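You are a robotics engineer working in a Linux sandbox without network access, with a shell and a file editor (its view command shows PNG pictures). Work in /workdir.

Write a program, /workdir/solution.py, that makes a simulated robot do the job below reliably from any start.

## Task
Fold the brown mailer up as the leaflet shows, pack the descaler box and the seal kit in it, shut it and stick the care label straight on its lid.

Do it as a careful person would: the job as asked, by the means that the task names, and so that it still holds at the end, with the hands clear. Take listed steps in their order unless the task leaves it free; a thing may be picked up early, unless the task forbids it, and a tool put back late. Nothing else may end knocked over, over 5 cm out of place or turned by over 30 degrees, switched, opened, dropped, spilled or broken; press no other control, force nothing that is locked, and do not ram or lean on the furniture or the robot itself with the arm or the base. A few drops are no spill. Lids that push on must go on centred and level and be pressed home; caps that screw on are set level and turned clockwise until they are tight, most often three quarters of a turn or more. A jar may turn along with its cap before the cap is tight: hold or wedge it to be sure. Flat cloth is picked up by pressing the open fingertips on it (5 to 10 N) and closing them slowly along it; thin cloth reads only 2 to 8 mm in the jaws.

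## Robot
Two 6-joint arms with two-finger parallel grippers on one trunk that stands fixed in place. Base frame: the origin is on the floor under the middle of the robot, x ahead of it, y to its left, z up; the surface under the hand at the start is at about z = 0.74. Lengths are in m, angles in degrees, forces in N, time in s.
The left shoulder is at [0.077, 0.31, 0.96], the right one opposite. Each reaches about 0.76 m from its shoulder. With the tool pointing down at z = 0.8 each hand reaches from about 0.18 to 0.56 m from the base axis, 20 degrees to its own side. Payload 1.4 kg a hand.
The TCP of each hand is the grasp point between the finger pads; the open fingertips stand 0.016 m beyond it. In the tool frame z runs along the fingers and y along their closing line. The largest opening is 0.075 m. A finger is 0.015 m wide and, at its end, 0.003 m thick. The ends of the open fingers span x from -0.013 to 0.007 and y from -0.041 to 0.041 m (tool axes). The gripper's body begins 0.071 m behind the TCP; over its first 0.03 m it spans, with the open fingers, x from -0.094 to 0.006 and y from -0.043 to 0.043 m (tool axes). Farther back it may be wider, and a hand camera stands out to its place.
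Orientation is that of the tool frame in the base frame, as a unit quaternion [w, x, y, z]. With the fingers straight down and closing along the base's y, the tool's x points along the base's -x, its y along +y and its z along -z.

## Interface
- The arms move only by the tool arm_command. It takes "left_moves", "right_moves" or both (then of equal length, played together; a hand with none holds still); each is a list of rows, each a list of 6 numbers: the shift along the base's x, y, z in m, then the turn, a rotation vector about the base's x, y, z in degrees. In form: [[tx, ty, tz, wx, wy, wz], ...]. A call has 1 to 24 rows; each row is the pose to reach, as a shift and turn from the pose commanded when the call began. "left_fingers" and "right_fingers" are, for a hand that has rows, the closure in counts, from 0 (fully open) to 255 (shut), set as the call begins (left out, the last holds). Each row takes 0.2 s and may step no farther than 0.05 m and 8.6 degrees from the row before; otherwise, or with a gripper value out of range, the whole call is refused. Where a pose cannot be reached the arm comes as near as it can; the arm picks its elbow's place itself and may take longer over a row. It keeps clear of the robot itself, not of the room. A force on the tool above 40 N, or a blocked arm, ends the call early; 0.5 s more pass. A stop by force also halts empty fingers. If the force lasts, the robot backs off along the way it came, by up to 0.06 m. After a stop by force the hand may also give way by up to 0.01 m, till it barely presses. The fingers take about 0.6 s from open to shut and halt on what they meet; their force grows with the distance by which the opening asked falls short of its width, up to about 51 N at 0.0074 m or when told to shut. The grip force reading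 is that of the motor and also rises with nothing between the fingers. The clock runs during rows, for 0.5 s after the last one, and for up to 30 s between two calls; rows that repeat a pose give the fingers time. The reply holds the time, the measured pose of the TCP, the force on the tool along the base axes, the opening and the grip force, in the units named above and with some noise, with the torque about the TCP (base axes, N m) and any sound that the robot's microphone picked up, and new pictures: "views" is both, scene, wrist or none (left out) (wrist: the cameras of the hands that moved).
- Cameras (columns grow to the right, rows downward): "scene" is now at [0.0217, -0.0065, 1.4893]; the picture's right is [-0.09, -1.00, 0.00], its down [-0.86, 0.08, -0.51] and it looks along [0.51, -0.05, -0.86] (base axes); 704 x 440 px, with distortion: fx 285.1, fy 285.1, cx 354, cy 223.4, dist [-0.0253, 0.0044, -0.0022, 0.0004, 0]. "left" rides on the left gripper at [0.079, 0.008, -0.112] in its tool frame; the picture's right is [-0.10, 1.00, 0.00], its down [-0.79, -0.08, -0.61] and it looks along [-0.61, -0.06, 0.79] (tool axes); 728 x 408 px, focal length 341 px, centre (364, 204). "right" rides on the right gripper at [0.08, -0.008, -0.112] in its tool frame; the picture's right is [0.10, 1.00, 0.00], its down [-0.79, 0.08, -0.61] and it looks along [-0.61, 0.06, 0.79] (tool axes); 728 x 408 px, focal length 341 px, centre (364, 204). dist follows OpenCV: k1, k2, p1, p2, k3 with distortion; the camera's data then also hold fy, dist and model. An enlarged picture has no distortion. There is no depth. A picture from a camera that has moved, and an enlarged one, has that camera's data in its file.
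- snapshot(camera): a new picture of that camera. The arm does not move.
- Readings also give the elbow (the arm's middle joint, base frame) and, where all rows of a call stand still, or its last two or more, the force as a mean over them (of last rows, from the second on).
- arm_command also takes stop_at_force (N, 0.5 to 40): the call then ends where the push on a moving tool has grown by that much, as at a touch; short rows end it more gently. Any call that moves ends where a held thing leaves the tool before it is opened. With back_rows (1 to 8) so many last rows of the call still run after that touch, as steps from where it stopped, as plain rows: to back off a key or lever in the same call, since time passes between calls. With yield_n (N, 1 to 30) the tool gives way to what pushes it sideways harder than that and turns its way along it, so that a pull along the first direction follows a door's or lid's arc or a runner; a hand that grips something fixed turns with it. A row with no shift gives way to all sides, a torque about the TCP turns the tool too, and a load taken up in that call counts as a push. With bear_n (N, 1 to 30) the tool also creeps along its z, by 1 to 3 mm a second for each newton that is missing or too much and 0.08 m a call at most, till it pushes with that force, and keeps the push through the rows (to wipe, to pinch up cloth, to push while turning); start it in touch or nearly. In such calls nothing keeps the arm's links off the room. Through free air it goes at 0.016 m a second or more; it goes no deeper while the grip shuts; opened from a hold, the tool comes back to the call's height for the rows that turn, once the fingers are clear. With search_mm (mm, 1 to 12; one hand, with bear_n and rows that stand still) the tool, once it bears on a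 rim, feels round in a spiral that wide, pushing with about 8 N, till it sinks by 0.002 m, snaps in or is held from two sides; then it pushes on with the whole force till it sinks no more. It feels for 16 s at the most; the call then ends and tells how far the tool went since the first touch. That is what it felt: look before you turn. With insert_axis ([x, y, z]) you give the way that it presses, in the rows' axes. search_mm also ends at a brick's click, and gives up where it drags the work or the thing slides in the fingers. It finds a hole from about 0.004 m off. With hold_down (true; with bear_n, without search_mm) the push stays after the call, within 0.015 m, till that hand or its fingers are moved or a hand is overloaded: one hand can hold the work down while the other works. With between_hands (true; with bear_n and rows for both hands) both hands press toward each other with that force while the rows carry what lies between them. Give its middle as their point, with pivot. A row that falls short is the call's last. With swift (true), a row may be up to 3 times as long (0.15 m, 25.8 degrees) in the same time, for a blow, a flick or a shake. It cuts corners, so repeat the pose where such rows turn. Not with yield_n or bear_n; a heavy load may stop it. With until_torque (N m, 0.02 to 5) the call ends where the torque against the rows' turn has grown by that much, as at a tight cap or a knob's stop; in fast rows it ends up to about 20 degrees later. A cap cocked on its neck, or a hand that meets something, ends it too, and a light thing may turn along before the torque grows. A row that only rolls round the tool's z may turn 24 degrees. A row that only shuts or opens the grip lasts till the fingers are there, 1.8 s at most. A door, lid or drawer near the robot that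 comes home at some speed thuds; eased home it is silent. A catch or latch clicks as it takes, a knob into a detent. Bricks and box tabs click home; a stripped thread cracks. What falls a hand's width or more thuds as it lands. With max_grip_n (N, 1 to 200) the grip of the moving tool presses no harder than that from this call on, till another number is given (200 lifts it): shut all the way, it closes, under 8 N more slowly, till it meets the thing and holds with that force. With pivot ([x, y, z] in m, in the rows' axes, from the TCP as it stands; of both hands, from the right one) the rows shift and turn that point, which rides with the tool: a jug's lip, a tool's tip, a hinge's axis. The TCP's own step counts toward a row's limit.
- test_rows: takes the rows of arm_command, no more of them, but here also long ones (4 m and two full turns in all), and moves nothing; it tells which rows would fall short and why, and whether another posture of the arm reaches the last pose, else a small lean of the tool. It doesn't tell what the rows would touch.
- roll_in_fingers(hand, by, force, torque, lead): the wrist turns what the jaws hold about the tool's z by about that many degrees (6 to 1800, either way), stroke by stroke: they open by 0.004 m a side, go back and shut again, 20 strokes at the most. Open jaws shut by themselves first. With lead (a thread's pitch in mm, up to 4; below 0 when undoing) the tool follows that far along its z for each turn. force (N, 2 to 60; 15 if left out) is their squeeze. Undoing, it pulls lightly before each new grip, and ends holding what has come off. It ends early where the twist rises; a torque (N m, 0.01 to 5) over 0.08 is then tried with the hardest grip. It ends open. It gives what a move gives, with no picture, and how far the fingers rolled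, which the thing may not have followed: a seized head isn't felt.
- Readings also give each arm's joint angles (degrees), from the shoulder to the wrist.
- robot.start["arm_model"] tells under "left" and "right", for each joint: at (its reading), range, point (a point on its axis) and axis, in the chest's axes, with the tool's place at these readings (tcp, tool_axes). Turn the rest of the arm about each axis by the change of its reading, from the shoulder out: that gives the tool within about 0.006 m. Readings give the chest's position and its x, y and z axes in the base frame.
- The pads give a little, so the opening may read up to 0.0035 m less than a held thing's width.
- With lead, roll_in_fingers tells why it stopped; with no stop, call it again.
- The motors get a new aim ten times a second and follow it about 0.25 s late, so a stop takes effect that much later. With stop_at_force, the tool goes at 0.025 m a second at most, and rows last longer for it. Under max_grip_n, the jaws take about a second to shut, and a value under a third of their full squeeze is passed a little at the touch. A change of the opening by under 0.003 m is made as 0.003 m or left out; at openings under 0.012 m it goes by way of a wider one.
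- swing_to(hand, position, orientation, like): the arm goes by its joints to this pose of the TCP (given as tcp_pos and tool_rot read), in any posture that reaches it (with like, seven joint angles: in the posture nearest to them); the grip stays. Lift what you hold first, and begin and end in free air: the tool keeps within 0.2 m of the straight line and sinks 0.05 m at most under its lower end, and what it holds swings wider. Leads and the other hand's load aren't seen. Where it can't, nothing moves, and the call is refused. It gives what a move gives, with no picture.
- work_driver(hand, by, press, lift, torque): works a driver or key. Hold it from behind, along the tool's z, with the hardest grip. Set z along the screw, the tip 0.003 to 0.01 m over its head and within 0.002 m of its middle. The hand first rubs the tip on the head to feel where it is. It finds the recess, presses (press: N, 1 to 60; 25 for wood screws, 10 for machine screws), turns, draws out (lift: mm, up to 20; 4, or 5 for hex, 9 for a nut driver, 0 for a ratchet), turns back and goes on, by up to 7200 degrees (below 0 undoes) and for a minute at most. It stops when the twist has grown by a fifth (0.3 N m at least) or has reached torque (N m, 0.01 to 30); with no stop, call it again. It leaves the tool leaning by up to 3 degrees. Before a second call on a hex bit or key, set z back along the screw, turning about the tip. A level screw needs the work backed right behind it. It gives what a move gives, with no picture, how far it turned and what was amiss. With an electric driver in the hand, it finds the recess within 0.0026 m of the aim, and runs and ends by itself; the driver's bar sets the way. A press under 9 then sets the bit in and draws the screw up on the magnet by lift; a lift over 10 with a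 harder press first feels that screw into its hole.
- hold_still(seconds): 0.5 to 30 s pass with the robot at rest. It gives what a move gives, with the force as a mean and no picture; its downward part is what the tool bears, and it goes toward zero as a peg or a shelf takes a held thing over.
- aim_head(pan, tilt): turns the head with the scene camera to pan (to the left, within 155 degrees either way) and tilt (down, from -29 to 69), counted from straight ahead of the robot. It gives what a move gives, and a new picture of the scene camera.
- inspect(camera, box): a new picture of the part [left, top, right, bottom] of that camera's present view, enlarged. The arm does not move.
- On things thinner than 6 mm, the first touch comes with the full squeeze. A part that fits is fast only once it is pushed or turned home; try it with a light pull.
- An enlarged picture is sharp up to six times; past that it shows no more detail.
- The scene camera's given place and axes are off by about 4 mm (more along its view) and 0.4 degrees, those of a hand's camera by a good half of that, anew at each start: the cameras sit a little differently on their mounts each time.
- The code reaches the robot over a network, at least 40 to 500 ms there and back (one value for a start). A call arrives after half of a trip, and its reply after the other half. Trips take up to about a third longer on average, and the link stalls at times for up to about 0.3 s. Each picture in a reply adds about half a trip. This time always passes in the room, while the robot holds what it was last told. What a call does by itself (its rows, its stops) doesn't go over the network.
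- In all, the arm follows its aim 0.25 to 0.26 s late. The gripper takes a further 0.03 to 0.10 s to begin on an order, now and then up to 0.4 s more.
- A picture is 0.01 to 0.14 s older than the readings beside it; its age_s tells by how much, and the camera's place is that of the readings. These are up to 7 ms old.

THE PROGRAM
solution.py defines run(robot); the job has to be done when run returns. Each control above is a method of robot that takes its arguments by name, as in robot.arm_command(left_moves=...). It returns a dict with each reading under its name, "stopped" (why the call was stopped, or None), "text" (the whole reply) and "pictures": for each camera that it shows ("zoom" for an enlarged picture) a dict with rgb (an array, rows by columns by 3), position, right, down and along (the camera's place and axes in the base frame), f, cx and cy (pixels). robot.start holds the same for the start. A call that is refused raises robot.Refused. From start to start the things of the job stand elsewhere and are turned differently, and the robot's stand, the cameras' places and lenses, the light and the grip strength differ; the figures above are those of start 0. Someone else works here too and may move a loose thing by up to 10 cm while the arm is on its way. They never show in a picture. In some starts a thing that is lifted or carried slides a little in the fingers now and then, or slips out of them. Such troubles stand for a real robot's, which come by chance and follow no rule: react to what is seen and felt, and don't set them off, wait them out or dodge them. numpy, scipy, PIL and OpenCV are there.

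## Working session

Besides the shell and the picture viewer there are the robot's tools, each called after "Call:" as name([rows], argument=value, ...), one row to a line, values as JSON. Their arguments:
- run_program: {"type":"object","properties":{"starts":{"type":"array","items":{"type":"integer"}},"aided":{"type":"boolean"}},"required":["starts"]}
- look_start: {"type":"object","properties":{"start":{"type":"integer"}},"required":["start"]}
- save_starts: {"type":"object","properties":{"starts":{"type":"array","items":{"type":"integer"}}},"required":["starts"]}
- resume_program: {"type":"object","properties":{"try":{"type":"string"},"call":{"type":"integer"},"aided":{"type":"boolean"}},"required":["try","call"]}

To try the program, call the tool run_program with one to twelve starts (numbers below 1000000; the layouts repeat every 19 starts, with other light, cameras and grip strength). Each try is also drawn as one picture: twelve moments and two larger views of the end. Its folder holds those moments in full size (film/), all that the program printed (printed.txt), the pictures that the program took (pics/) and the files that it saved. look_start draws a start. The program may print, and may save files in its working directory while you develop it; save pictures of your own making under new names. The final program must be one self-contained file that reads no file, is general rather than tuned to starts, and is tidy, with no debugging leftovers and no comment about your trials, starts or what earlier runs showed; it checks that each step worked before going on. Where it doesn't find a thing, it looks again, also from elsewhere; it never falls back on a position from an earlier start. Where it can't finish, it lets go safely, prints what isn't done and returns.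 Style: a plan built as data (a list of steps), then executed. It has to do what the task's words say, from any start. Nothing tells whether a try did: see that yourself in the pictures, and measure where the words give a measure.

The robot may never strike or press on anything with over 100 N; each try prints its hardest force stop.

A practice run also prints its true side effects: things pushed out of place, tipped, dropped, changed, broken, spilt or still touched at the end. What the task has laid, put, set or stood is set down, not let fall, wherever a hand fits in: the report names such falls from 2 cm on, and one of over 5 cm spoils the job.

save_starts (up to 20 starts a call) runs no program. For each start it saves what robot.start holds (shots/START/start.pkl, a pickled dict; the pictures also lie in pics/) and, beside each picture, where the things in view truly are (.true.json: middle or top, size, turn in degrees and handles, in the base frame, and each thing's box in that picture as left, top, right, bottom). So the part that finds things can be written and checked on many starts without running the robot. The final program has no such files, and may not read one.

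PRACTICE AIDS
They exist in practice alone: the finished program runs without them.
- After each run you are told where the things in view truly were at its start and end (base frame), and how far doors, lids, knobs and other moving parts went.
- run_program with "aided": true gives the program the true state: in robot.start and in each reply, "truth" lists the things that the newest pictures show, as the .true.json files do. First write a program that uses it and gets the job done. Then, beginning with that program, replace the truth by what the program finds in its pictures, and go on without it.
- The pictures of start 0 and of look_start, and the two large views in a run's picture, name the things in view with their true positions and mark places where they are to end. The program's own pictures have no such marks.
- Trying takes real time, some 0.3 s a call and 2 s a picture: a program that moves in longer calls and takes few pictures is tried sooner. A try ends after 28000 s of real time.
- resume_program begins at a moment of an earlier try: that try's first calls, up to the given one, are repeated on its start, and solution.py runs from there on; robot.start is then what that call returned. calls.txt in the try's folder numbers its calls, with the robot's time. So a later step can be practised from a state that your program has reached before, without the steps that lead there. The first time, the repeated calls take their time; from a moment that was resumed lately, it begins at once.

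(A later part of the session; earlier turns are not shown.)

```bash
cd /workdir && ls && wc -l lib/*.py && cat b.sh
```

```text
__pycache__
b.sh
exp
last.sh
lib
pics
runs
scratch
shots
solution.py
start0
tools
   75 lib/x0.py
   57 lib/x1.py
  181 lib/x2.py
   91 lib/x3.py
  104 lib/x4.py
   60 lib/x5.py
   41 lib/x6.py
  609 total
#!/bin/bash
cat "$@" > /workdir/solution.py; python3 -m py_compile /workdir/solution.py
```

```bash
cd /workdir && cat lib/x0.py lib/x1.py
```

```text
import numpy as np, pickle, json, time, cv2
from scipy.spatial.transform import Rotation as Rot
np.set_printoptions(precision=4,suppress=True,linewidth=200)
def q2R(q): return Rot.from_quat([q[1],q[2],q[3],q[0]]).as_matrix()
def R2q(R):
    x,y,z,w=Rot.from_matrix(R).as_quat(); return [float(w),float(x),float(y),float(z)]
def rv(v): return Rot.from_rotvec(np.radians(v)).as_matrix()
def rvec(R): return np.degrees(Rot.from_matrix(R).as_rotvec())
def Rx(a): return rv([a,0,0])
def Ry(a): return rv([0,a,0])
def Rz(a): return rv([0,0,a])
DOWN=np.diag([-1.,1,-1])
A=np.array
class X:
    def __init__(s,robot):
        s.r=robot; s.last=robot.start; s.log=[('start',{},s.strip(robot.start))]; s.n=0
        s.cmd={h:s.read(h) for h in('left','right')}
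        s.truth={}; s.upd(robot.start)
    def strip(s,r):
        d={k:v for k,v in r.items() if k!='pictures'}
        d['pictures']={c:{k:v for k,v in p.items() if k!='rgb'} for c,p in r.get('pictures',{}).items()}
        return d
    def upd(s,r):
        for t in r.get('truth') or []: s.truth[t['name']]=t
    def call(s,name,**k):
        r=getattr(s.r,name)(**k); s.n+=1
        if 'left_tcp_pos' in r: s.last=r
        s.upd(r); d=s.strip(r); d['cmd']={h:(s.cmd[h][0].copy(),s.cmd[h][1].copy()) for h in s.cmd}
        s.log.append((name,k,d)); return r
    def save(s): pickle.dump(s.log,open('log.pkl','wb'))
    def read(s,h): return A(s.last[h+'_tcp_pos'],float),q2R(s.last[h+'_tool_rot'])
    def path(s,h,wps,step=0.03,deg=6):
        p,R=s.cmd[h]; out=[]
        for (p1,R1) in wps:
            p1=A(p1,float); w=rvec(R1@R.T)
            n=int(max(1,np.ceil(np.linalg.norm(p1-p)/step-1e-6),np.ceil(np.linalg.norm(w)/deg-1e-6)))
            out+=[(p+(p1-p)*k/n,rv(w*k/n)@R) for k in range(1,n+1)]; p,R=p1,R1
        return out
    def go(s,left=None,right=None,lf=None,rf=None,step=0.03,deg=6,views=None,hold=0,**kw):
        P={h:s.path(h,w,step,deg) for h,w in(('left',left),('right',right)) if w is not None}
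        for h,f in(('left',lf),('right',rf)):
            if f is not None and h not in P: P[h]=[s.cmd[h]]
        n=max(len(v) for v in P.values())+hold
        for h in P: P[h]+=[P[h][-1]]*(n-len(P[h]))
        for i in range(0,n,24):
            k=dict(kw)
            for h in P:
                p0,R0=s.cmd[h]
                k[h+'_moves']=[[float(x) for x in list(p-p0)+list(rvec(R@R0.T))] for p,R in P[h][i:i+24]]
                s.cmd[h]=P[h][i:i+24][-1]
            if lf is not None:k['left_fingers']=int(lf)
            if rf is not None:k['right_fingers']=int(rf)
            if views and i+24>=n:k['views']=views
            r=s.call('arm_command',**k)
            extra=[l for l in r['text'].split('\n') if not l.split(':')[0] in KNOWN]
            extra=[e for e in extra if not e.startswith('stop')]
            if r['stopped'] or extra: print('  !!',s.n,(r['stopped'] or '')[:90],[e[:170] for e in extra])
            if (r['stopped'] and not kw and 'held thing' not in r['stopped']) or any('reach' in e or 'meet' in e for e in extra): raise RuntimeError('short')
            if r['stopped']:
                for h in P: s.cmd[h]=s.read(h)
                break
        return r
    def show(s,h,tag=''):
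        p,R=s.read(h); pc,Rc=s.cmd[h]; r=s.last
        print(f'#{s.n} t={r["t"]} {tag} {h[0]} p',p,'err',np.round((p-pc)*1e3,1),np.round(rvec(R@Rc.T),1),'F',r[h+'_wrist_force'],'w',r[h+'_grip_width'],'q',r[h+'_joint angles'])
KNOWN={'t','chest position','chest axes','head pan, tilt'}|{h+k for h in('left','right') for k in('_tcp_pos','_tool_rot','_wrist_force','_torque','_grip_width','_grasp_force','_joint angles','_elbow','_mean force'," joints allow a turn about the tool's z of")}
def proj(c,P):
    d=np.atleast_2d(P)-c['position']; z=d@c['along']; x=d@c['right']/z; y=d@c['down']/z
    if 'dist' in c:
        k1,k2,p1,p2,k3=c['dist']; r2=x*x+y*y; g=1+k1*r2+k2*r2*r2+k3*r2**3
        x,y=x*g+2*p1*x*y+p2*(r2+2*x*x),y*g+p1*(r2+2*y*y)+2*p2*x*y
    return np.stack([c['cx']+c['f']*x,c['cy']+c.get('fy',c['f'])*y],-1)
def boxof(c,P,m=5):
    u=proj(c,P); H,W=c['rgb'].shape[:2]
    return [int(max(0,u[:,0].min()-m)),int(max(0,u[:,1].min()-m)),int(min(W,u[:,0].max()+m)),int(min(H,u[:,1].max()+m))]
def mirror(P): return [(-a,b) for a,b in P]
EAR=[(78.4,47.8),(115.5,47.8),(119.8,52),(119.8,86.8),(95,101.4),(78.4,102.4)]
WING=[(72.8,106),(80,106.9),(89,110),(97.5,115.5),(106,123),(114,132.5),(122.5,144),(122.5,171.5),(72.8,189)]
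TUCK=[(68.7,194),(68.7,225),(67,233.5),(62.3,240.6),(55,245.3),(46.7,247)]
NOTCH=[(10.3,-103.8),(9,-98.7),(5.2,-95),(0,-93.6),(-5.2,-95),(-9,-98.7),(-10.3,-103.8)]
# name: parent, pivot, axis, polygon
PAN={'base':(None,(0,0),(1,0),[(-80.6,-46),(80.6,-46),(80.6,46),(-80.6,46)]),
 'front':('base',(0,-46),(-1,0),[(-78.4,-46),(78.4,-46),(78.4,-103.8)]+NOTCH+[(-78.4,-103.8)]),
 'back':('base',(0,46),(1,0),[(-78.4,46),(78.4,46),(78.4,103.8),(-78.4,103.8)]),
 'lid':('back',(0,103.8),(1,0),[(-72.8,103.8),(72.8,103.8),(72.8,194),(-72.8,194)]),
 'tuck':('lid',(0,194),(1,0),TUCK+mirror(TUCK)[::-1])}
for sd,sg in(('R',1),('L',-1)):
    m=lambda P:[(sg*a,b) for a,b in P]
    PAN['fe'+sd]=('front',(sg*78.4,0),(0,-sg),m([(a,-b) for a,b in EAR]))
    PAN['be'+sd]=('back',(sg*78.4,0),(0,-sg),m(EAR))
    PAN['wing'+sd]=('lid',(sg*72.8,0),(0,-sg),m(WING))
    PAN['out'+sd]=('base',(sg*80.6,0),(0,-sg),m([(80.6,-46.8),(138.7,-46.8),(138.7,46.8),(80.6,46.8)]))
    PAN['top'+sd]=('out'+sd,(sg*138.7,0),(0,-sg),m([(138.7,-43.7),(143.7,-43.5),(143.7,43.5),(138.7,43.7)]))
    PAN['in'+sd]=('top'+sd,(sg*143.7,0),(0,-sg),m([(143.7,-43.5),(199.6,-41),(199.6,41),(143.7,43.5)]))
TNAME={'front':'front wall','back':'back wall','lid':'lid','tuck':'tuck flap'}
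for sd,w in(('R','right'),('L','left')):
    TNAME.update({'fe'+sd:w+' front ear','be'+sd:w+' back ear','wing'+sd:w+' lid wing','out'+sd:w+' outer wall','top'+sd:w+' wall top','in'+sd:w+' inner wall'})
def frames(ang):
    F={}
    for n,(par,pv,ax,_) in PAN.items():
        if par is None: F[n]=(np.eye(3),np.zeros(3)); continue
        R=rv(A([ax[0],ax[1],0.])*ang.get(n,0)); p=A([pv[0],pv[1],0])*1e-3; Rp,tp=F[par]
        F[n]=(Rp@R,Rp@(p-R@p)+tp)
    return F
def polys(ang):
    F=frames(ang); return {n:A([(a,b,0) for a,b in PAN[n][3]])*1e-3@F[n][0].T+F[n][1] for n in PAN}
def flat_outline():
    H=NOTCH[3::-1]+[(78.4,-103.8)]+[(a,-b) for a,b in EAR[:0:-1]]+[(115.5,-46.8),(138.7,-46.8),(138.7,-43.7),(199.6,-41),(199.6,41),(138.7,43.7),(138.7,46.8),(115.5,46.8)]+EAR[1:]+WING[1:]+[(72.8,194)]+TUCK
    return A([(a,b,0.7) for a,b in H+mirror(H)[:0:-1]])*1e-3
class Kin:
    def __init__(s,m,chest):
        ix=[0,1,3,4,5,6]; s.ix=ix
        s.q0=A(m['at'])[ix]; s.pt=A(m['point'])[ix]+chest; ax=A(m['axis'],float)[ix]; s.ax=ax/np.linalg.norm(ax,axis=1)[:,None]
        s.lim=A(m['range'])[ix]; s.tcp=A(m['tcp'])+chest; U,_,V=np.linalg.svd(A(m['tool_axes']).T); s.R0=U@V
    def fk(s,q,full=False):
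        R=np.eye(3); t=np.zeros(3); P=[]; W=[]
        Rs=Rot.from_rotvec(s.ax*np.radians(q-s.q0)[:,None]).as_matrix()
        for i in range(6):
            P.append(R@s.pt[i]+t); W.append(R@s.ax[i])
            t=t+R@(s.pt[i]-Rs[i]@s.pt[i]); R=R@Rs[i]
        p=R@s.tcp+t
        return (p,R@s.R0,A(P),A(W)) if full else (p,R@s.R0)
    def jac(s,q):
        p,R,P,W=s.fk(q,True); return np.vstack([np.cross(W,p-P).T,W.T])
    def ik(s,p,R,q=None,n=60):
        q=s.q0.copy() if q is None else A(q,float)
        for _ in range(n):
            p1,R1,P,W=s.fk(q,True); e=np.r_[p-p1,0.2*np.radians(rvec(R@R1.T))]
            if np.linalg.norm(e)<1e-5: break
            J=np.vstack([np.cross(W,p1-P).T,0.2*W.T]); d=np.degrees(J.T@np.linalg.solve(J@J.T+1e-4*np.eye(6),e))
            q=np.clip(q+d*min(1,20/np.abs(d).max()),s.lim[:,0],s.lim[:,1])
        return q,np.linalg.norm(e)
```

```bash
cd /workdir && cat lib/x2.py lib/x3.py
```

```text
from scipy.optimize import least_squares
from scipy.ndimage import map_coordinates
ZT=0.74
def cardness(rgb):
    f=cv2.GaussianBlur(rgb.astype(np.float32),(0,0),0.7)+8
    return np.log(f[...,0]/f[...,1])*0.6+np.log(f[...,0]/f[...,2])*0.4, f.mean(2)
def samples(P,step=0.003):
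    S=[];T=[]
    for a,b in zip(P,np.roll(P,-1,0)):
        L=np.linalg.norm(b-a)
        if L<0.006: continue
        n=max(1,int(L/step))
        for k in range(n): S.append(a+(b-a)*(k+.5)/n); T.append((b-a)/L)
    return A(S),A(T)
def movecam(c,x):
    d=dict(c); R=rv(x[3:6]); d['position']=c['position']+x[:3]*1e-3
    for k in('right','down','along'): d[k]=R@c[k]
    return d
def fitflat(c,view,x,prior,ranges):
    """view(x)->(camera, origin, rotation)"""
    S0,T0=samples(flat_outline()); N0=np.cross(T0,[0,0,1]); x0=x.copy()
    cn,br=cardness(c['rgb'])
    def pr(x,P):
        d,o,Rm=view(x); return proj(d,P@Rm.T+o)
    for rg in ranges:
        u=pr(x,S0); t=pr(x,S0+T0*1e-3)-u; t/=np.linalg.norm(t,axis=1)[:,None]; n=np.c_[t[:,1],-t[:,0]]
        n*=np.sign(((pr(x,S0+N0*1e-3)-u)*n).sum(1))[:,None]
        k=np.arange(-rg-3,rg+3.1,0.5); Q=u[:,None]+n[:,None]*k[None,:,None]-0.5
        v=map_coordinates(cn,[Q[...,1],Q[...,0]],order=1,cval=np.nan); b=map_coordinates(br,[Q[...,1],Q[...,0]],order=1,cval=np.nan)
        g=v[:,:-8]-v[:,8:]; g[(np.minimum(b[:,:-8],b[:,8:])<70)|~np.isfinite(g)]=0
        d,o,Rm=view(x)
        i=g.argmax(1); gm=g.max(1); ok=(gm>0.12)&((S0@Rm.T+o-d['position'])@d['along']>0.02)
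        wg=np.clip(g-0.6*gm[:,None],0,None)*(np.abs(np.arange(g.shape[1])[None]-i[:,None])<8); off=(wg*k[4:-4]).sum(1)/(wg.sum(1)+1e-9)
        tg=u+n*off[:,None]
        if ok.sum()<30: return None
        f=lambda x:np.r_[((pr(x,S0[ok])-tg[ok])*n[ok]).sum(1),(x-x0)/prior]
        r=least_squares(f,x,loss='cauchy',f_scale=max(0.5,rg/6)); x=r.x
    res=r.fun[:-len(x)]
    return x,int((np.abs(res)<1).sum()),r.jac.T@r.jac
KP=A([80,80,80,20,10,10.])
BAND=A([.14,.4,.24,.33,.22,.18])
class Arm:
    PRIOR=A([.7,.7,.7,2,2,2.5]+[6,6,4,.6,.6,.6]+[2,2,2,.22,.22,.22]+[.06,.08,.35])
    def __init__(s,h,start):
        s.h=h; s.K=Kin(start['arm_model'][h],A(start['chest position'])); s.th=np.zeros(len(s.PRIOR)); s.obs=[]
        s.q=s.K.q0.copy(); s.dir=np.zeros(6); s.bias=np.zeros(6); s.goal=None
    def grav(s,q):
        p,R,P,W=s.K.fk(q,True)
        com=A([(P[1]+P[2])/2,(P[2]+P[3])/2,(P[3]+P[4])/2,P[5],P[5]+R[:,2]*0.05]); m=A([1.47,.98,.47,.4,.6])
        return A([np.cross(com[j-1:]-P[j],[0,0,-9.81])@W[j]@m[j-1:] for j in(1,2,3)])
    def fk(s,q,th=None,g=None):
        th=s.th if th is None else th; q=q+th[:6]; q[1:4]+=th[18:21]*(s.grav(q) if g is None else g)
        p,R=s.K.fk(q); B=rv(th[9:12]); o=s.K.pt[1]
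        return o+th[6:9]*1e-3+B@(p-o),B@R
    def jq(s,r):
        return s.K.ik(A(r[s.h+'_tcp_pos']),q2R(r[s.h+'_tool_rot']),A(r[s.h+'_joint angles'])[s.K.ix],n=3)[0]
    def pose(s,r): return s.fk(s.jq(r))
    def ik(s,p,R,q):
        for _ in range(3):
            pn,Rn=s.K.fk(q); pt,Rt=s.fk(q)
            q,e=s.K.ik(pn+p-pt,R@Rt.T@Rn,q)
        return q,e
    def camera(s,c,r,th=None,q=None,g=None):
        th=s.th if th is None else th; q=s.jq(r) if q is None else q
        p0,R0=A(r[s.h+'_tcp_pos']),s.K.fk(q)[1]; p,R=s.fk(q,th,g); d=dict(c)
        d['position']=p+R@(R0.T@(c['position']-p0)+th[12:15]*1e-3); M=R@rv(th[15:18])@R0.T
        for k in('right','down','along'): d[k]=M@c[k]
        return d
    def see(s,r,o,Rm):
        c=r['pictures'][s.h]; c0=s.camera(c,r)
        fit=fitflat(c,lambda x:(movecam(c0,x),o,Rm),np.zeros(6),A([20,20,20,4,4,4.]),(40,25,12,6,4,3) if len(s.obs)<3 else (15,8,4,3))
        if fit is None or fit[1]<140: print('  cal: bad view'); return None
        x,n,I=fit; d=movecam(c0,x); del d['rgb']
        lever=(s.pose(r)[0]-d['position'])*1e3*np.pi/180; G=np.eye(6); G[:3,3:]=-np.cross(np.eye(3),lever).T
        C=np.linalg.inv(I)*1.0+G@np.diag(A([.5,.5,.4,.12,.12,.12])**2)@G.T
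        q=s.jq(r)
        s.obs.append(({k:v for k,v in c.items() if k!='rgb'},{s.h+'_tcp_pos':r[s.h+'_tcp_pos']},q,s.grav(q),d,np.linalg.inv(np.linalg.cholesky(C))))
        s.solve(); return (x[:3]+np.cross(x[3:],lever)).round(1),x[3:].round(2),n
    def solve(s):
        ax=lambda c:A([c['right'],c['down'],c['along']]).T
        def f(th):
            out=[(th-s.MEAN)/s.PRIOR]
            for c,r,q,g,d,W in s.obs:
                e=s.camera(c,r,th,q,g); M=ax(e)@ax(d).T
                out.append(W@np.r_[(e['position']-d['position'])*1e3,np.degrees(A([M[2,1]-M[1,2],M[0,2]-M[2,0],M[1,0]-M[0,1]])/2)])
            return np.concatenate(out)
        s.th=least_squares(f,s.th,loss='soft_l1',f_scale=2,max_nfev=6).x
    MEAN=A([0]*18+[.05,.08,.35])
TIP=A([0.0005,0,0.016])
class W(X):
    def __init__(s,robot):
        X.__init__(s,robot); s.arm={h:Arm(h,robot.start) for h in('left','right')}; s.scx=np.zeros(6); s.o=None
        for h,a in s.arm.items(): a.goal=a.pose(s.last)
    def dump(s,name='state'):
        pickle.dump({k:v for k,v in s.__dict__.items() if k not in('r','last','log','arm')}|{'arm':{h:{k:v for k,v in a.__dict__.items() if k!='K'}|{'Kd':a.K.__dict__} for h,a in s.arm.items()}},open(f'{name}_{s.n}.pkl','wb'))
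    @classmethod
    def load(cls,robot,f):
        s=cls.__new__(cls); d=pickle.load(open('/workdir/runs/'+f,'rb')); arms=d.pop('arm'); s.__dict__.update(d); s.r=robot; s.last=robot.start; s.log=[('start',{},s.strip(robot.start))]; s.arm={}
        for h,v in arms.items():
            a=Arm.__new__(Arm); a.K=Kin.__new__(Kin); a.K.__dict__.update(v.pop('Kd')); a.__dict__.update(v); s.arm[h]=a
        return s
    def tip(s,h):
        p,R=s.arm[h].pose(s.last); return p+R@s.pt(h),R
    def pt(s,h): return getattr(s.arm[h],'pt',TIP)
    def use(s,h,y=0,x=0,z=0): s.arm[h].pt=TIP+A([x,y,z])*1e-3
    def B(s,u,v,z): return s.o*[1,1,0]+s.Rm@A([u,v,z])*1e-3+[0,0,ZT]
    def toB(s,p): return (p-s.o*[1,1,0]-[0,0,ZT])@s.Rm*1e3
    def plan(s,h,wps,step,deg):
        a=s.arm[h]; TIP=s.pt(h); p,R=a.goal; p=p+R@TIP; F=getattr(a,'F',np.zeros(3)); out=[]
        for wp in wps:
            p1=A(wp[0],float); R1=R if wp[1] is None else wp[1]; w=rvec(R1@R.T); F1=s.Rm@A(wp[2],float) if len(wp)>2 else np.zeros(3)
            n=int(max(1,np.ceil(np.linalg.norm(p1-p)/step-1e-6),np.ceil(np.linalg.norm(w)/deg-1e-6),np.ceil(np.linalg.norm(F1-F)/2)))
            out+=[(p+(p1-p)*k/n,rv(w*k/n)@R,F+(F1-F)*k/n) for k in range(1,n+1)]; p,R,F=p1,R1,F1
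        return [(p-R@TIP,R,F) for p,R,F in out]
    def mv(s,left=None,right=None,lf=None,rf=None,step=0.025,deg=5,views=None,hold=0,**kw):
        P={h:s.plan(h,w,step,deg) for h,w in(('left',left),('right',right)) if w is not None}
        C={}
        for h,path in P.items():
            a=s.arm[h]; C[h]=[]
            for p,R,F in path:
                q,e=a.ik(p,R,a.q)
                if e>2e-3: print('  IK fail',h,s.toB(p).round(),q.round(),round(e,4))
                a.dir=np.clip(a.dir+(q-a.q)/0.15,-1,1); a.q=q
                push=np.degrees(a.K.jac(q).T@np.r_[F,np.cross(R@s.pt(h),F)]/KP)
                C[h].append(a.K.fk(np.clip(q+a.dir*BAND+a.bias+push,a.K.lim[:,0]+.1,a.K.lim[:,1]-.1)))
            a.goal=path[-1][:2]; a.F=path[-1][2]
        r=s.go(left=C.get('left'),right=C.get('right'),lf=lf,rf=rf,step=0.049,deg=8.5,views=views,hold=hold,**kw)
        if r['stopped']:
            for h in P: s.arm[h].goal=s.arm[h].pose(s.last); s.arm[h].q=s.arm[h].jq(s.last)
        return r
    def rep(s,tag='',hs=('left','right')):
        out=f'#{s.n} {tag}'
        for h in hs:
            p,R=s.tip(h); g,Rg=s.arm[h].goal
            out+=f' | {h[0]} {np.round(s.toB(p),1)} e{np.round((p-g-Rg@s.pt(h))@s.Rm*1e3,1)} F{np.round(A(s.last[h+"_wrist_force"])@s.Rm,1)} w{s.last[h+"_grip_width"]*1e3:.1f}'
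        print(out)
    def zoom(s,P=None,m=5):
        if P is None: P=[s.B(u,v,z) for u in(-200,200) for v in(-105,250) for z in(0,)]+[s.B(0,50,200)]
        s.truth={}
        r=s.call('inspect',camera='scene',box=boxof(s.sc,P,m)); return movecam(r['pictures']['zoom'],s.scx)
    def angs(s,pr=True):
        a={n:s.truth['brown mailer '+t]['now'] for n,t in TNAME.items() if 'brown mailer '+t in s.truth}; m=s.truth.get('brown mailer',{})
        if pr: print('    ang',' '.join(f'{k}={v:.0f}' for k,v in a.items() if abs(v)>0.6),'| at',m.get('centre'),m.get('yaw'),m.get('tilt'))
        return a
    def locate(s,first=False):
        c=s.zoom([s.B(u,v,0) for u in(-205,205) for v in(-110,110)]+[s.B(u,250,0) for u in(-125,125)],m=10); o,Rm=s.o,s.Rm
        view=lambda x:(movecam(c,x[3:]),o+[x[0]*1e-3,x[1]*1e-3,0],Rz(x[2])@Rm)
        k=1 if first else 1e-3
        x,n,I=fitflat(c,view,np.zeros(9),A([50,50,10]+list(k*A([3,3,4,.3,.3,.3]))),(30,15,8,4,3))
        _,s.o,s.Rm=view(x)
        if first: s.scx=x[3:]
        print('locate',s.o,np.degrees(np.arctan2(s.Rm[1,0],s.Rm[0,0])).round(2),n,x[3:].round(2))
PARK={'left':([0.27,0.40,0.93],DOWN),'right':([0.27,-0.40,0.93],DOWN)}
def tool(yaw,tx=0,ty=0): return rv([tx,ty,0])@Rz(yaw)@DOWN
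def calibrate(x):
    m=x.truth['brown mailer']; c=A(m['centre']); x.o=c*[1,1,0]+[0,0,0.7408]; x.Rm=Rz(m['yaw'])
    x.mv(left=[PARK['left']],right=[PARK['right']])
    r=x.call('aim_head',pan=float(np.degrees(np.arctan2(c[1],c[0])))/2,tilt=62); x.sc=r['pictures']['scene']
    x.locate(True); mid=x.B(0,45,0)
    for h,sg in(('right',1),('left',-1)):
        for yaw,tx,ty,d in[(0,15,-10,.12),(-30,30,0,.09),(20,0,-25,.08),(60,35,5,.10),(100,10,-25,.09),(130,25,10,.1),(80,-15,0,.09),(30,-10,15,.1)]:
            R=tool(sg*yaw,sg*tx,ty); al=R@A([-.35,0,.94]); cam=mid-al*(d+.12)/-al[2]; p=cam-R@A([.08,0,-.128])
            q,e=x.arm[h].ik(p-R@TIP,R,x.arm[h].q)
            if e>1e-4 or p[2]<0.78: print('skip',h,yaw,p); continue
            r=x.mv(**{h:[(p,R)]},views='wrist',deg=7,step=.035,hold=1); print(h,yaw,x.arm[h].see(r,x.o,x.Rm),end=''); x.rep(hs=[h])
        print(x.arm[h].th.round(2))
        x.mv(**{h:[(x.tip(h)[0]*[1,1,0]+[0,0,.88],None),PARK[h]]})

c_=lambda a:np.cos(np.radians(a)); s_=lambda a:np.sin(np.radians(a))
def pr(x,tag,keys=None,hs=('left','right')):
    a=x.angs(0); m=x.truth.get('brown mailer',{}); out=f'#{x.n} {tag}'
    for h in hs: out+=f' {h[0]}{x.toB(x.tip(h)[0]).round(0).astype(int)}F{(A(x.last[h+"_wrist_force"])@x.Rm).round(0).astype(int)}'
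    out+=' '+' '.join(f'{k}={v:.0f}' for k,v in a.items() if (abs(v)>0.9 if keys is None else k in keys))
    if m: out+=f' @{x.toB(A(m["centre"])).round(0).astype(int)} {(m["yaw"]-np.degrees(np.arctan2(x.Rm[1,0],x.Rm[0,0]))+180)%360-180:.0f} t{m["tilt"]}'
    print(out); return a
def retruth(x):
    m=x.truth['brown mailer']; x.o=A(m['centre'])*[1,1,0]+[0,0,.7408]; x.Rm=Rz(m['yaw'])
def run(robot):
    x=W.load(robot,STATE) if STATE else W(robot); t0=time.time()
    try: main(x)
    finally: x.save(); x.dump(); print('end call',x.n,'real',round(time.time()-t0))
from collections import namedtuple
import re
Z=A([0,0,1.])
HAND={1:'right',-1:'left'}; SD={1:'R',-1:'L'}
Way=namedtuple('Way','p o F pt',defaults=((0,0,0),(0,0,0),(0,0)))
def Move(ways,jaw=None,step=25,hold=0,tag=None,**kw): return dict(ways=ways,jaw=jaw or {},step=step,hold=hold,tag=tag,kw=kw)
def one(sg,ways,jaw=None,**k): return Move({sg:ways},None if jaw is None else {sg:jaw},**k)
def world(x,sg,w):
    m=A([sg,1,1.]); yaw,tu,tv=w.o
    return x.B(*(A(w.p)*m)),x.Rm@rv([0,sg*tu,0])@rv([-tv,0,0])@Rz(90+sg*yaw)@DOWN,x.Rm@(A(w.F)*m),TIP+A([w.pt[0],sg*w.pt[1],0])*1e-3
def rows(x,sg,ways,state,step,deg=6):
    """state: tcp,R,F -> list of (tcp,R,F,pt)"""
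    p,R,F=state; out=[]
    for w in ways:
        if isinstance(w,(int,float)): out.append(None); p1=p*[1,1,0]+[0,0,ZT+w*1e-3]-(R@TIP)*[0,0,1]; R1=R; F1=np.zeros(3); pt=np.zeros(3); out.pop()
        else: p1,R1,F1,pt=world(x,sg,w)
        p=p+R@pt; t=rvec(R1@R.T)
        n=int(max(1,np.ceil(np.linalg.norm(p1-p)/step*1e3-1e-6),np.ceil(np.linalg.norm(t)/deg-1e-6),np.ceil(np.linalg.norm(F1-F)/2.5)))
        for k in range(1,n+1):
            Rk=rv(t*k/n)@R; out.append((p+(p1-p)*k/n-Rk@pt,Rk,F+(F1-F)*k/n,pt))
        p,R,F=out[-1][:3]
    return out
def play(x,moves,quiet=False):
    for m in moves:
        C={}
        for sg,ways in m['ways'].items():
            a=x.arm[HAND[sg]]; path=rows(x,sg,ways,(*a.goal,getattr(a,'Fw',np.zeros(3))),m['step']); c=C[HAND[sg]]=[]
            for p,R,F,pt in path:
                q,e=a.ik(p,R,a.q)
                if e>2e-3: raise RuntimeError(f'IK {m["tag"]} {sg} {x.toB(p).round()} {q.round()}')
                a.dir=np.clip(a.dir+(q-a.q)/0.15,-1,1); a.q=q
                push=np.degrees(a.K.jac(q).T@np.r_[F,np.cross(R@pt,F)]/KP)
                c.append(a.K.fk(np.clip(q+a.dir*BAND+a.bias+push,a.K.lim[:,0]+.1,a.K.lim[:,1]-.1)))
            a.goal=path[-1][:2]; a.Fw=path[-1][2]; a.pt=path[-1][3] if path[-1][3].any() else TIP
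        J={sg:round(255*(1-w/75)) for sg,w in m['jaw'].items()}
        x.go(left=C.get('left'),right=C.get('right'),lf=J.get(-1),rf=J.get(1),step=.049,deg=8.5,hold=m['hold'],**m['kw'])
        if m['tag'] and not quiet:
            out=f"#{x.n} {m['tag']}"
            for sg in m['ways']:
                h=HAND[sg]; a=x.arm[h]; p=x.tip(h)[0]; out+=f' {h[0]}{x.toB(p).round().astype(int)}e{((p-a.goal[0]-a.goal[1]@a.pt)@x.Rm*1e3).round().astype(int)}'
            print(out,angs(x))
def angs(x):
    a=x.angs(0); m=x.truth.get('brown mailer'); out=' '.join(f'{k}={v:.0f}' for k,v in a.items() if abs(v)>1.4)
    if m:
        d=x.toB(A(m['centre'])); dy=(m['yaw']-np.degrees(np.arctan2(x.Rm[1,0],x.Rm[0,0]))+180)%360-180
        if np.abs(d[:2]).max()>2 or abs(dy)>1.2 or m['tilt']: out+=f' @{d.round().astype(int)} {dy:.0f} t{m["tilt"]}'
    return out
def dry(x,moves):
    st={sg:(*x.arm[HAND[sg]].goal,np.zeros(3)) for sg in(1,-1)}; L=[]
    for i,m in enumerate(moves):
        P={sg:rows(x,sg,w,st[sg],40,12) for sg,w in m['ways'].items()}
        for k in range(max(map(len,P.values()))):
            for sg in P: st[sg]=P[sg][min(k,len(P[sg])-1)][:3]
            L.append((i,m['tag'],dict(st)))
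    bad=0
    for j in range(0,len(L),21):
        k={}
        for sg in(1,-1):
            a=x.arm[HAND[sg]]; p0,R0=x.cmd[HAND[sg]]; q=a.q; out=[]
            for i,tag,s in L[j:j+21]:
                q,e=a.ik(*s[sg][:2],q); p,R=a.K.fk(q); out.append([float(v) for v in(*(p-p0),*rvec(R@R0.T))])
                if e>2e-3: print(' dry IK',i,tag,sg,x.toB(s[sg][0]).round(),q.round()); bad+=1; break
            out+=out[-1:]*(len(L[j:j+21])-len(out)); k[HAND[sg]+'_moves']=[[out[0][0],out[0][1]-sg*.08,out[0][2]+.05]+out[0][3:]]+out
        t=x.r.test_rows(**k)['text']; x.ntest=getattr(x,'ntest',0)+1
        for hand,rs,n,why in re.findall(r'(\w+) hand would fall short: row ([\d, ]+) \(row (\d+): ([^;]*);',t):
            rs=[int(r) for r in rs.split(',') if int(r)>1]
            if rs: i,tag,s=L[j+rs[0]-2]; print(' dry',hand,'move',i,tag,len(rs),why[:40],x.toB(s[1][0]).round(),x.toB(s[-1][0]).round()); bad+=1
    if bad: raise RuntimeError('dry')
def park(*sgs): return [Move({sg:[120,Way((230,-50,130),(0,10,0))] for sg in sgs})]
def hold(sg,u,v,o,N=24): return [one(sg,[Way((u,v,100),o),Way((u,v,10),o),Way((u,v,3),o),Way((u,v,3),o,(0,0,-N))],0)]
def unhold(sg): return [one(sg,[4,100])]
class Flap:
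    def __init__(s,sg,name,O,e,L,yaw,k,lean=0):
        s.sg=sg; s.name=name; s.O=A([*O,0]); s.e=A([*e,0.]); s.L=L; s.yaw=yaw; s.lean=lean; s.k=k; s.w=75
        s.side=np.sign(A([-c_(yaw),-s_(yaw),0])@s.e)
    def o(s,t): return (s.yaw,t*s.e[0]+s.lean*abs(s.e[1]),t*s.e[1]-s.lean*abs(s.e[0]))
    def at(s,d,z,t=3,Fd=0,Fz=0): return Way(s.O+s.e*d+Z*z,s.o(t),Fd*s.e+Fz*Z,(0,s.side*s.w/2))
    def mv(s,w,**k): return one(s.sg,w,**k)
    def land(s): L=s.L; return [s.at(L+8,8),s.at(L+4,3),s.at(L+4,0,3,0,-3)]
    def push(s,F=4.5): L=s.L; return [s.at(L,0,3,-F,-3),s.at(L,0,3,-F-1.5,-3),s.at(L,0,3,-F)]
    def lift(s,top=30,F=4.5):
        L=s.L; s.w=75
        return [s.mv([s.at(L+12,80),s.at(L+10,15)],jaw=75),s.mv(s.land(),step=5),
            s.mv(s.push(F)+[s.at(L,2.5,3,-F)]*2+[s.at(L+1,2.5),s.at(L+3,0,3,0,-3)],step=2),
            s.mv(s.push(F)+[s.at(L*c_(a),L*s_(a),3,-F*c_(a),-F*s_(a)*.5) for a in(2,4,6,8,11,14,18,22,26,30,35,40,45) if a<=top],step=8,hold=2,tag='lift '+s.name),
            s.mv([s.at(L+8,L*s_(top))],tag='rel')]
    def arc(s,a,t,ov,load=1,Fin=0):
        m=max(a,90-t); f=load*s.k*np.radians(min(.55*a+3,75))/(s.L-ov)*1e3; fin=Fin*np.clip((70-a)/25,0,1)
        return s.at(s.L*c_(a)-ov*c_(m)+1*s_(m),max(0,.75+s.L*s_(a)-ov*s_(m)-1.5*c_(m)*(a>90)),t,-f*s_(a)-fin*c_(a),f*c_(a)-fin*s_(a))
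    def fold(s,a0,a1,T=20,ov=10,Fin=3): return [s.arc(a,float(np.interp(a,[10,40,120,170],[3,T,T,12])),ov,1,Fin) for a in np.r_[np.arange(a0,a1,8),a1]]
    def back(s,a0,a1,ov=10): return [s.arc(a,15,ov,(a-a1)/(a0-a1)) for a in np.linspace(a0,a1,6)]
```

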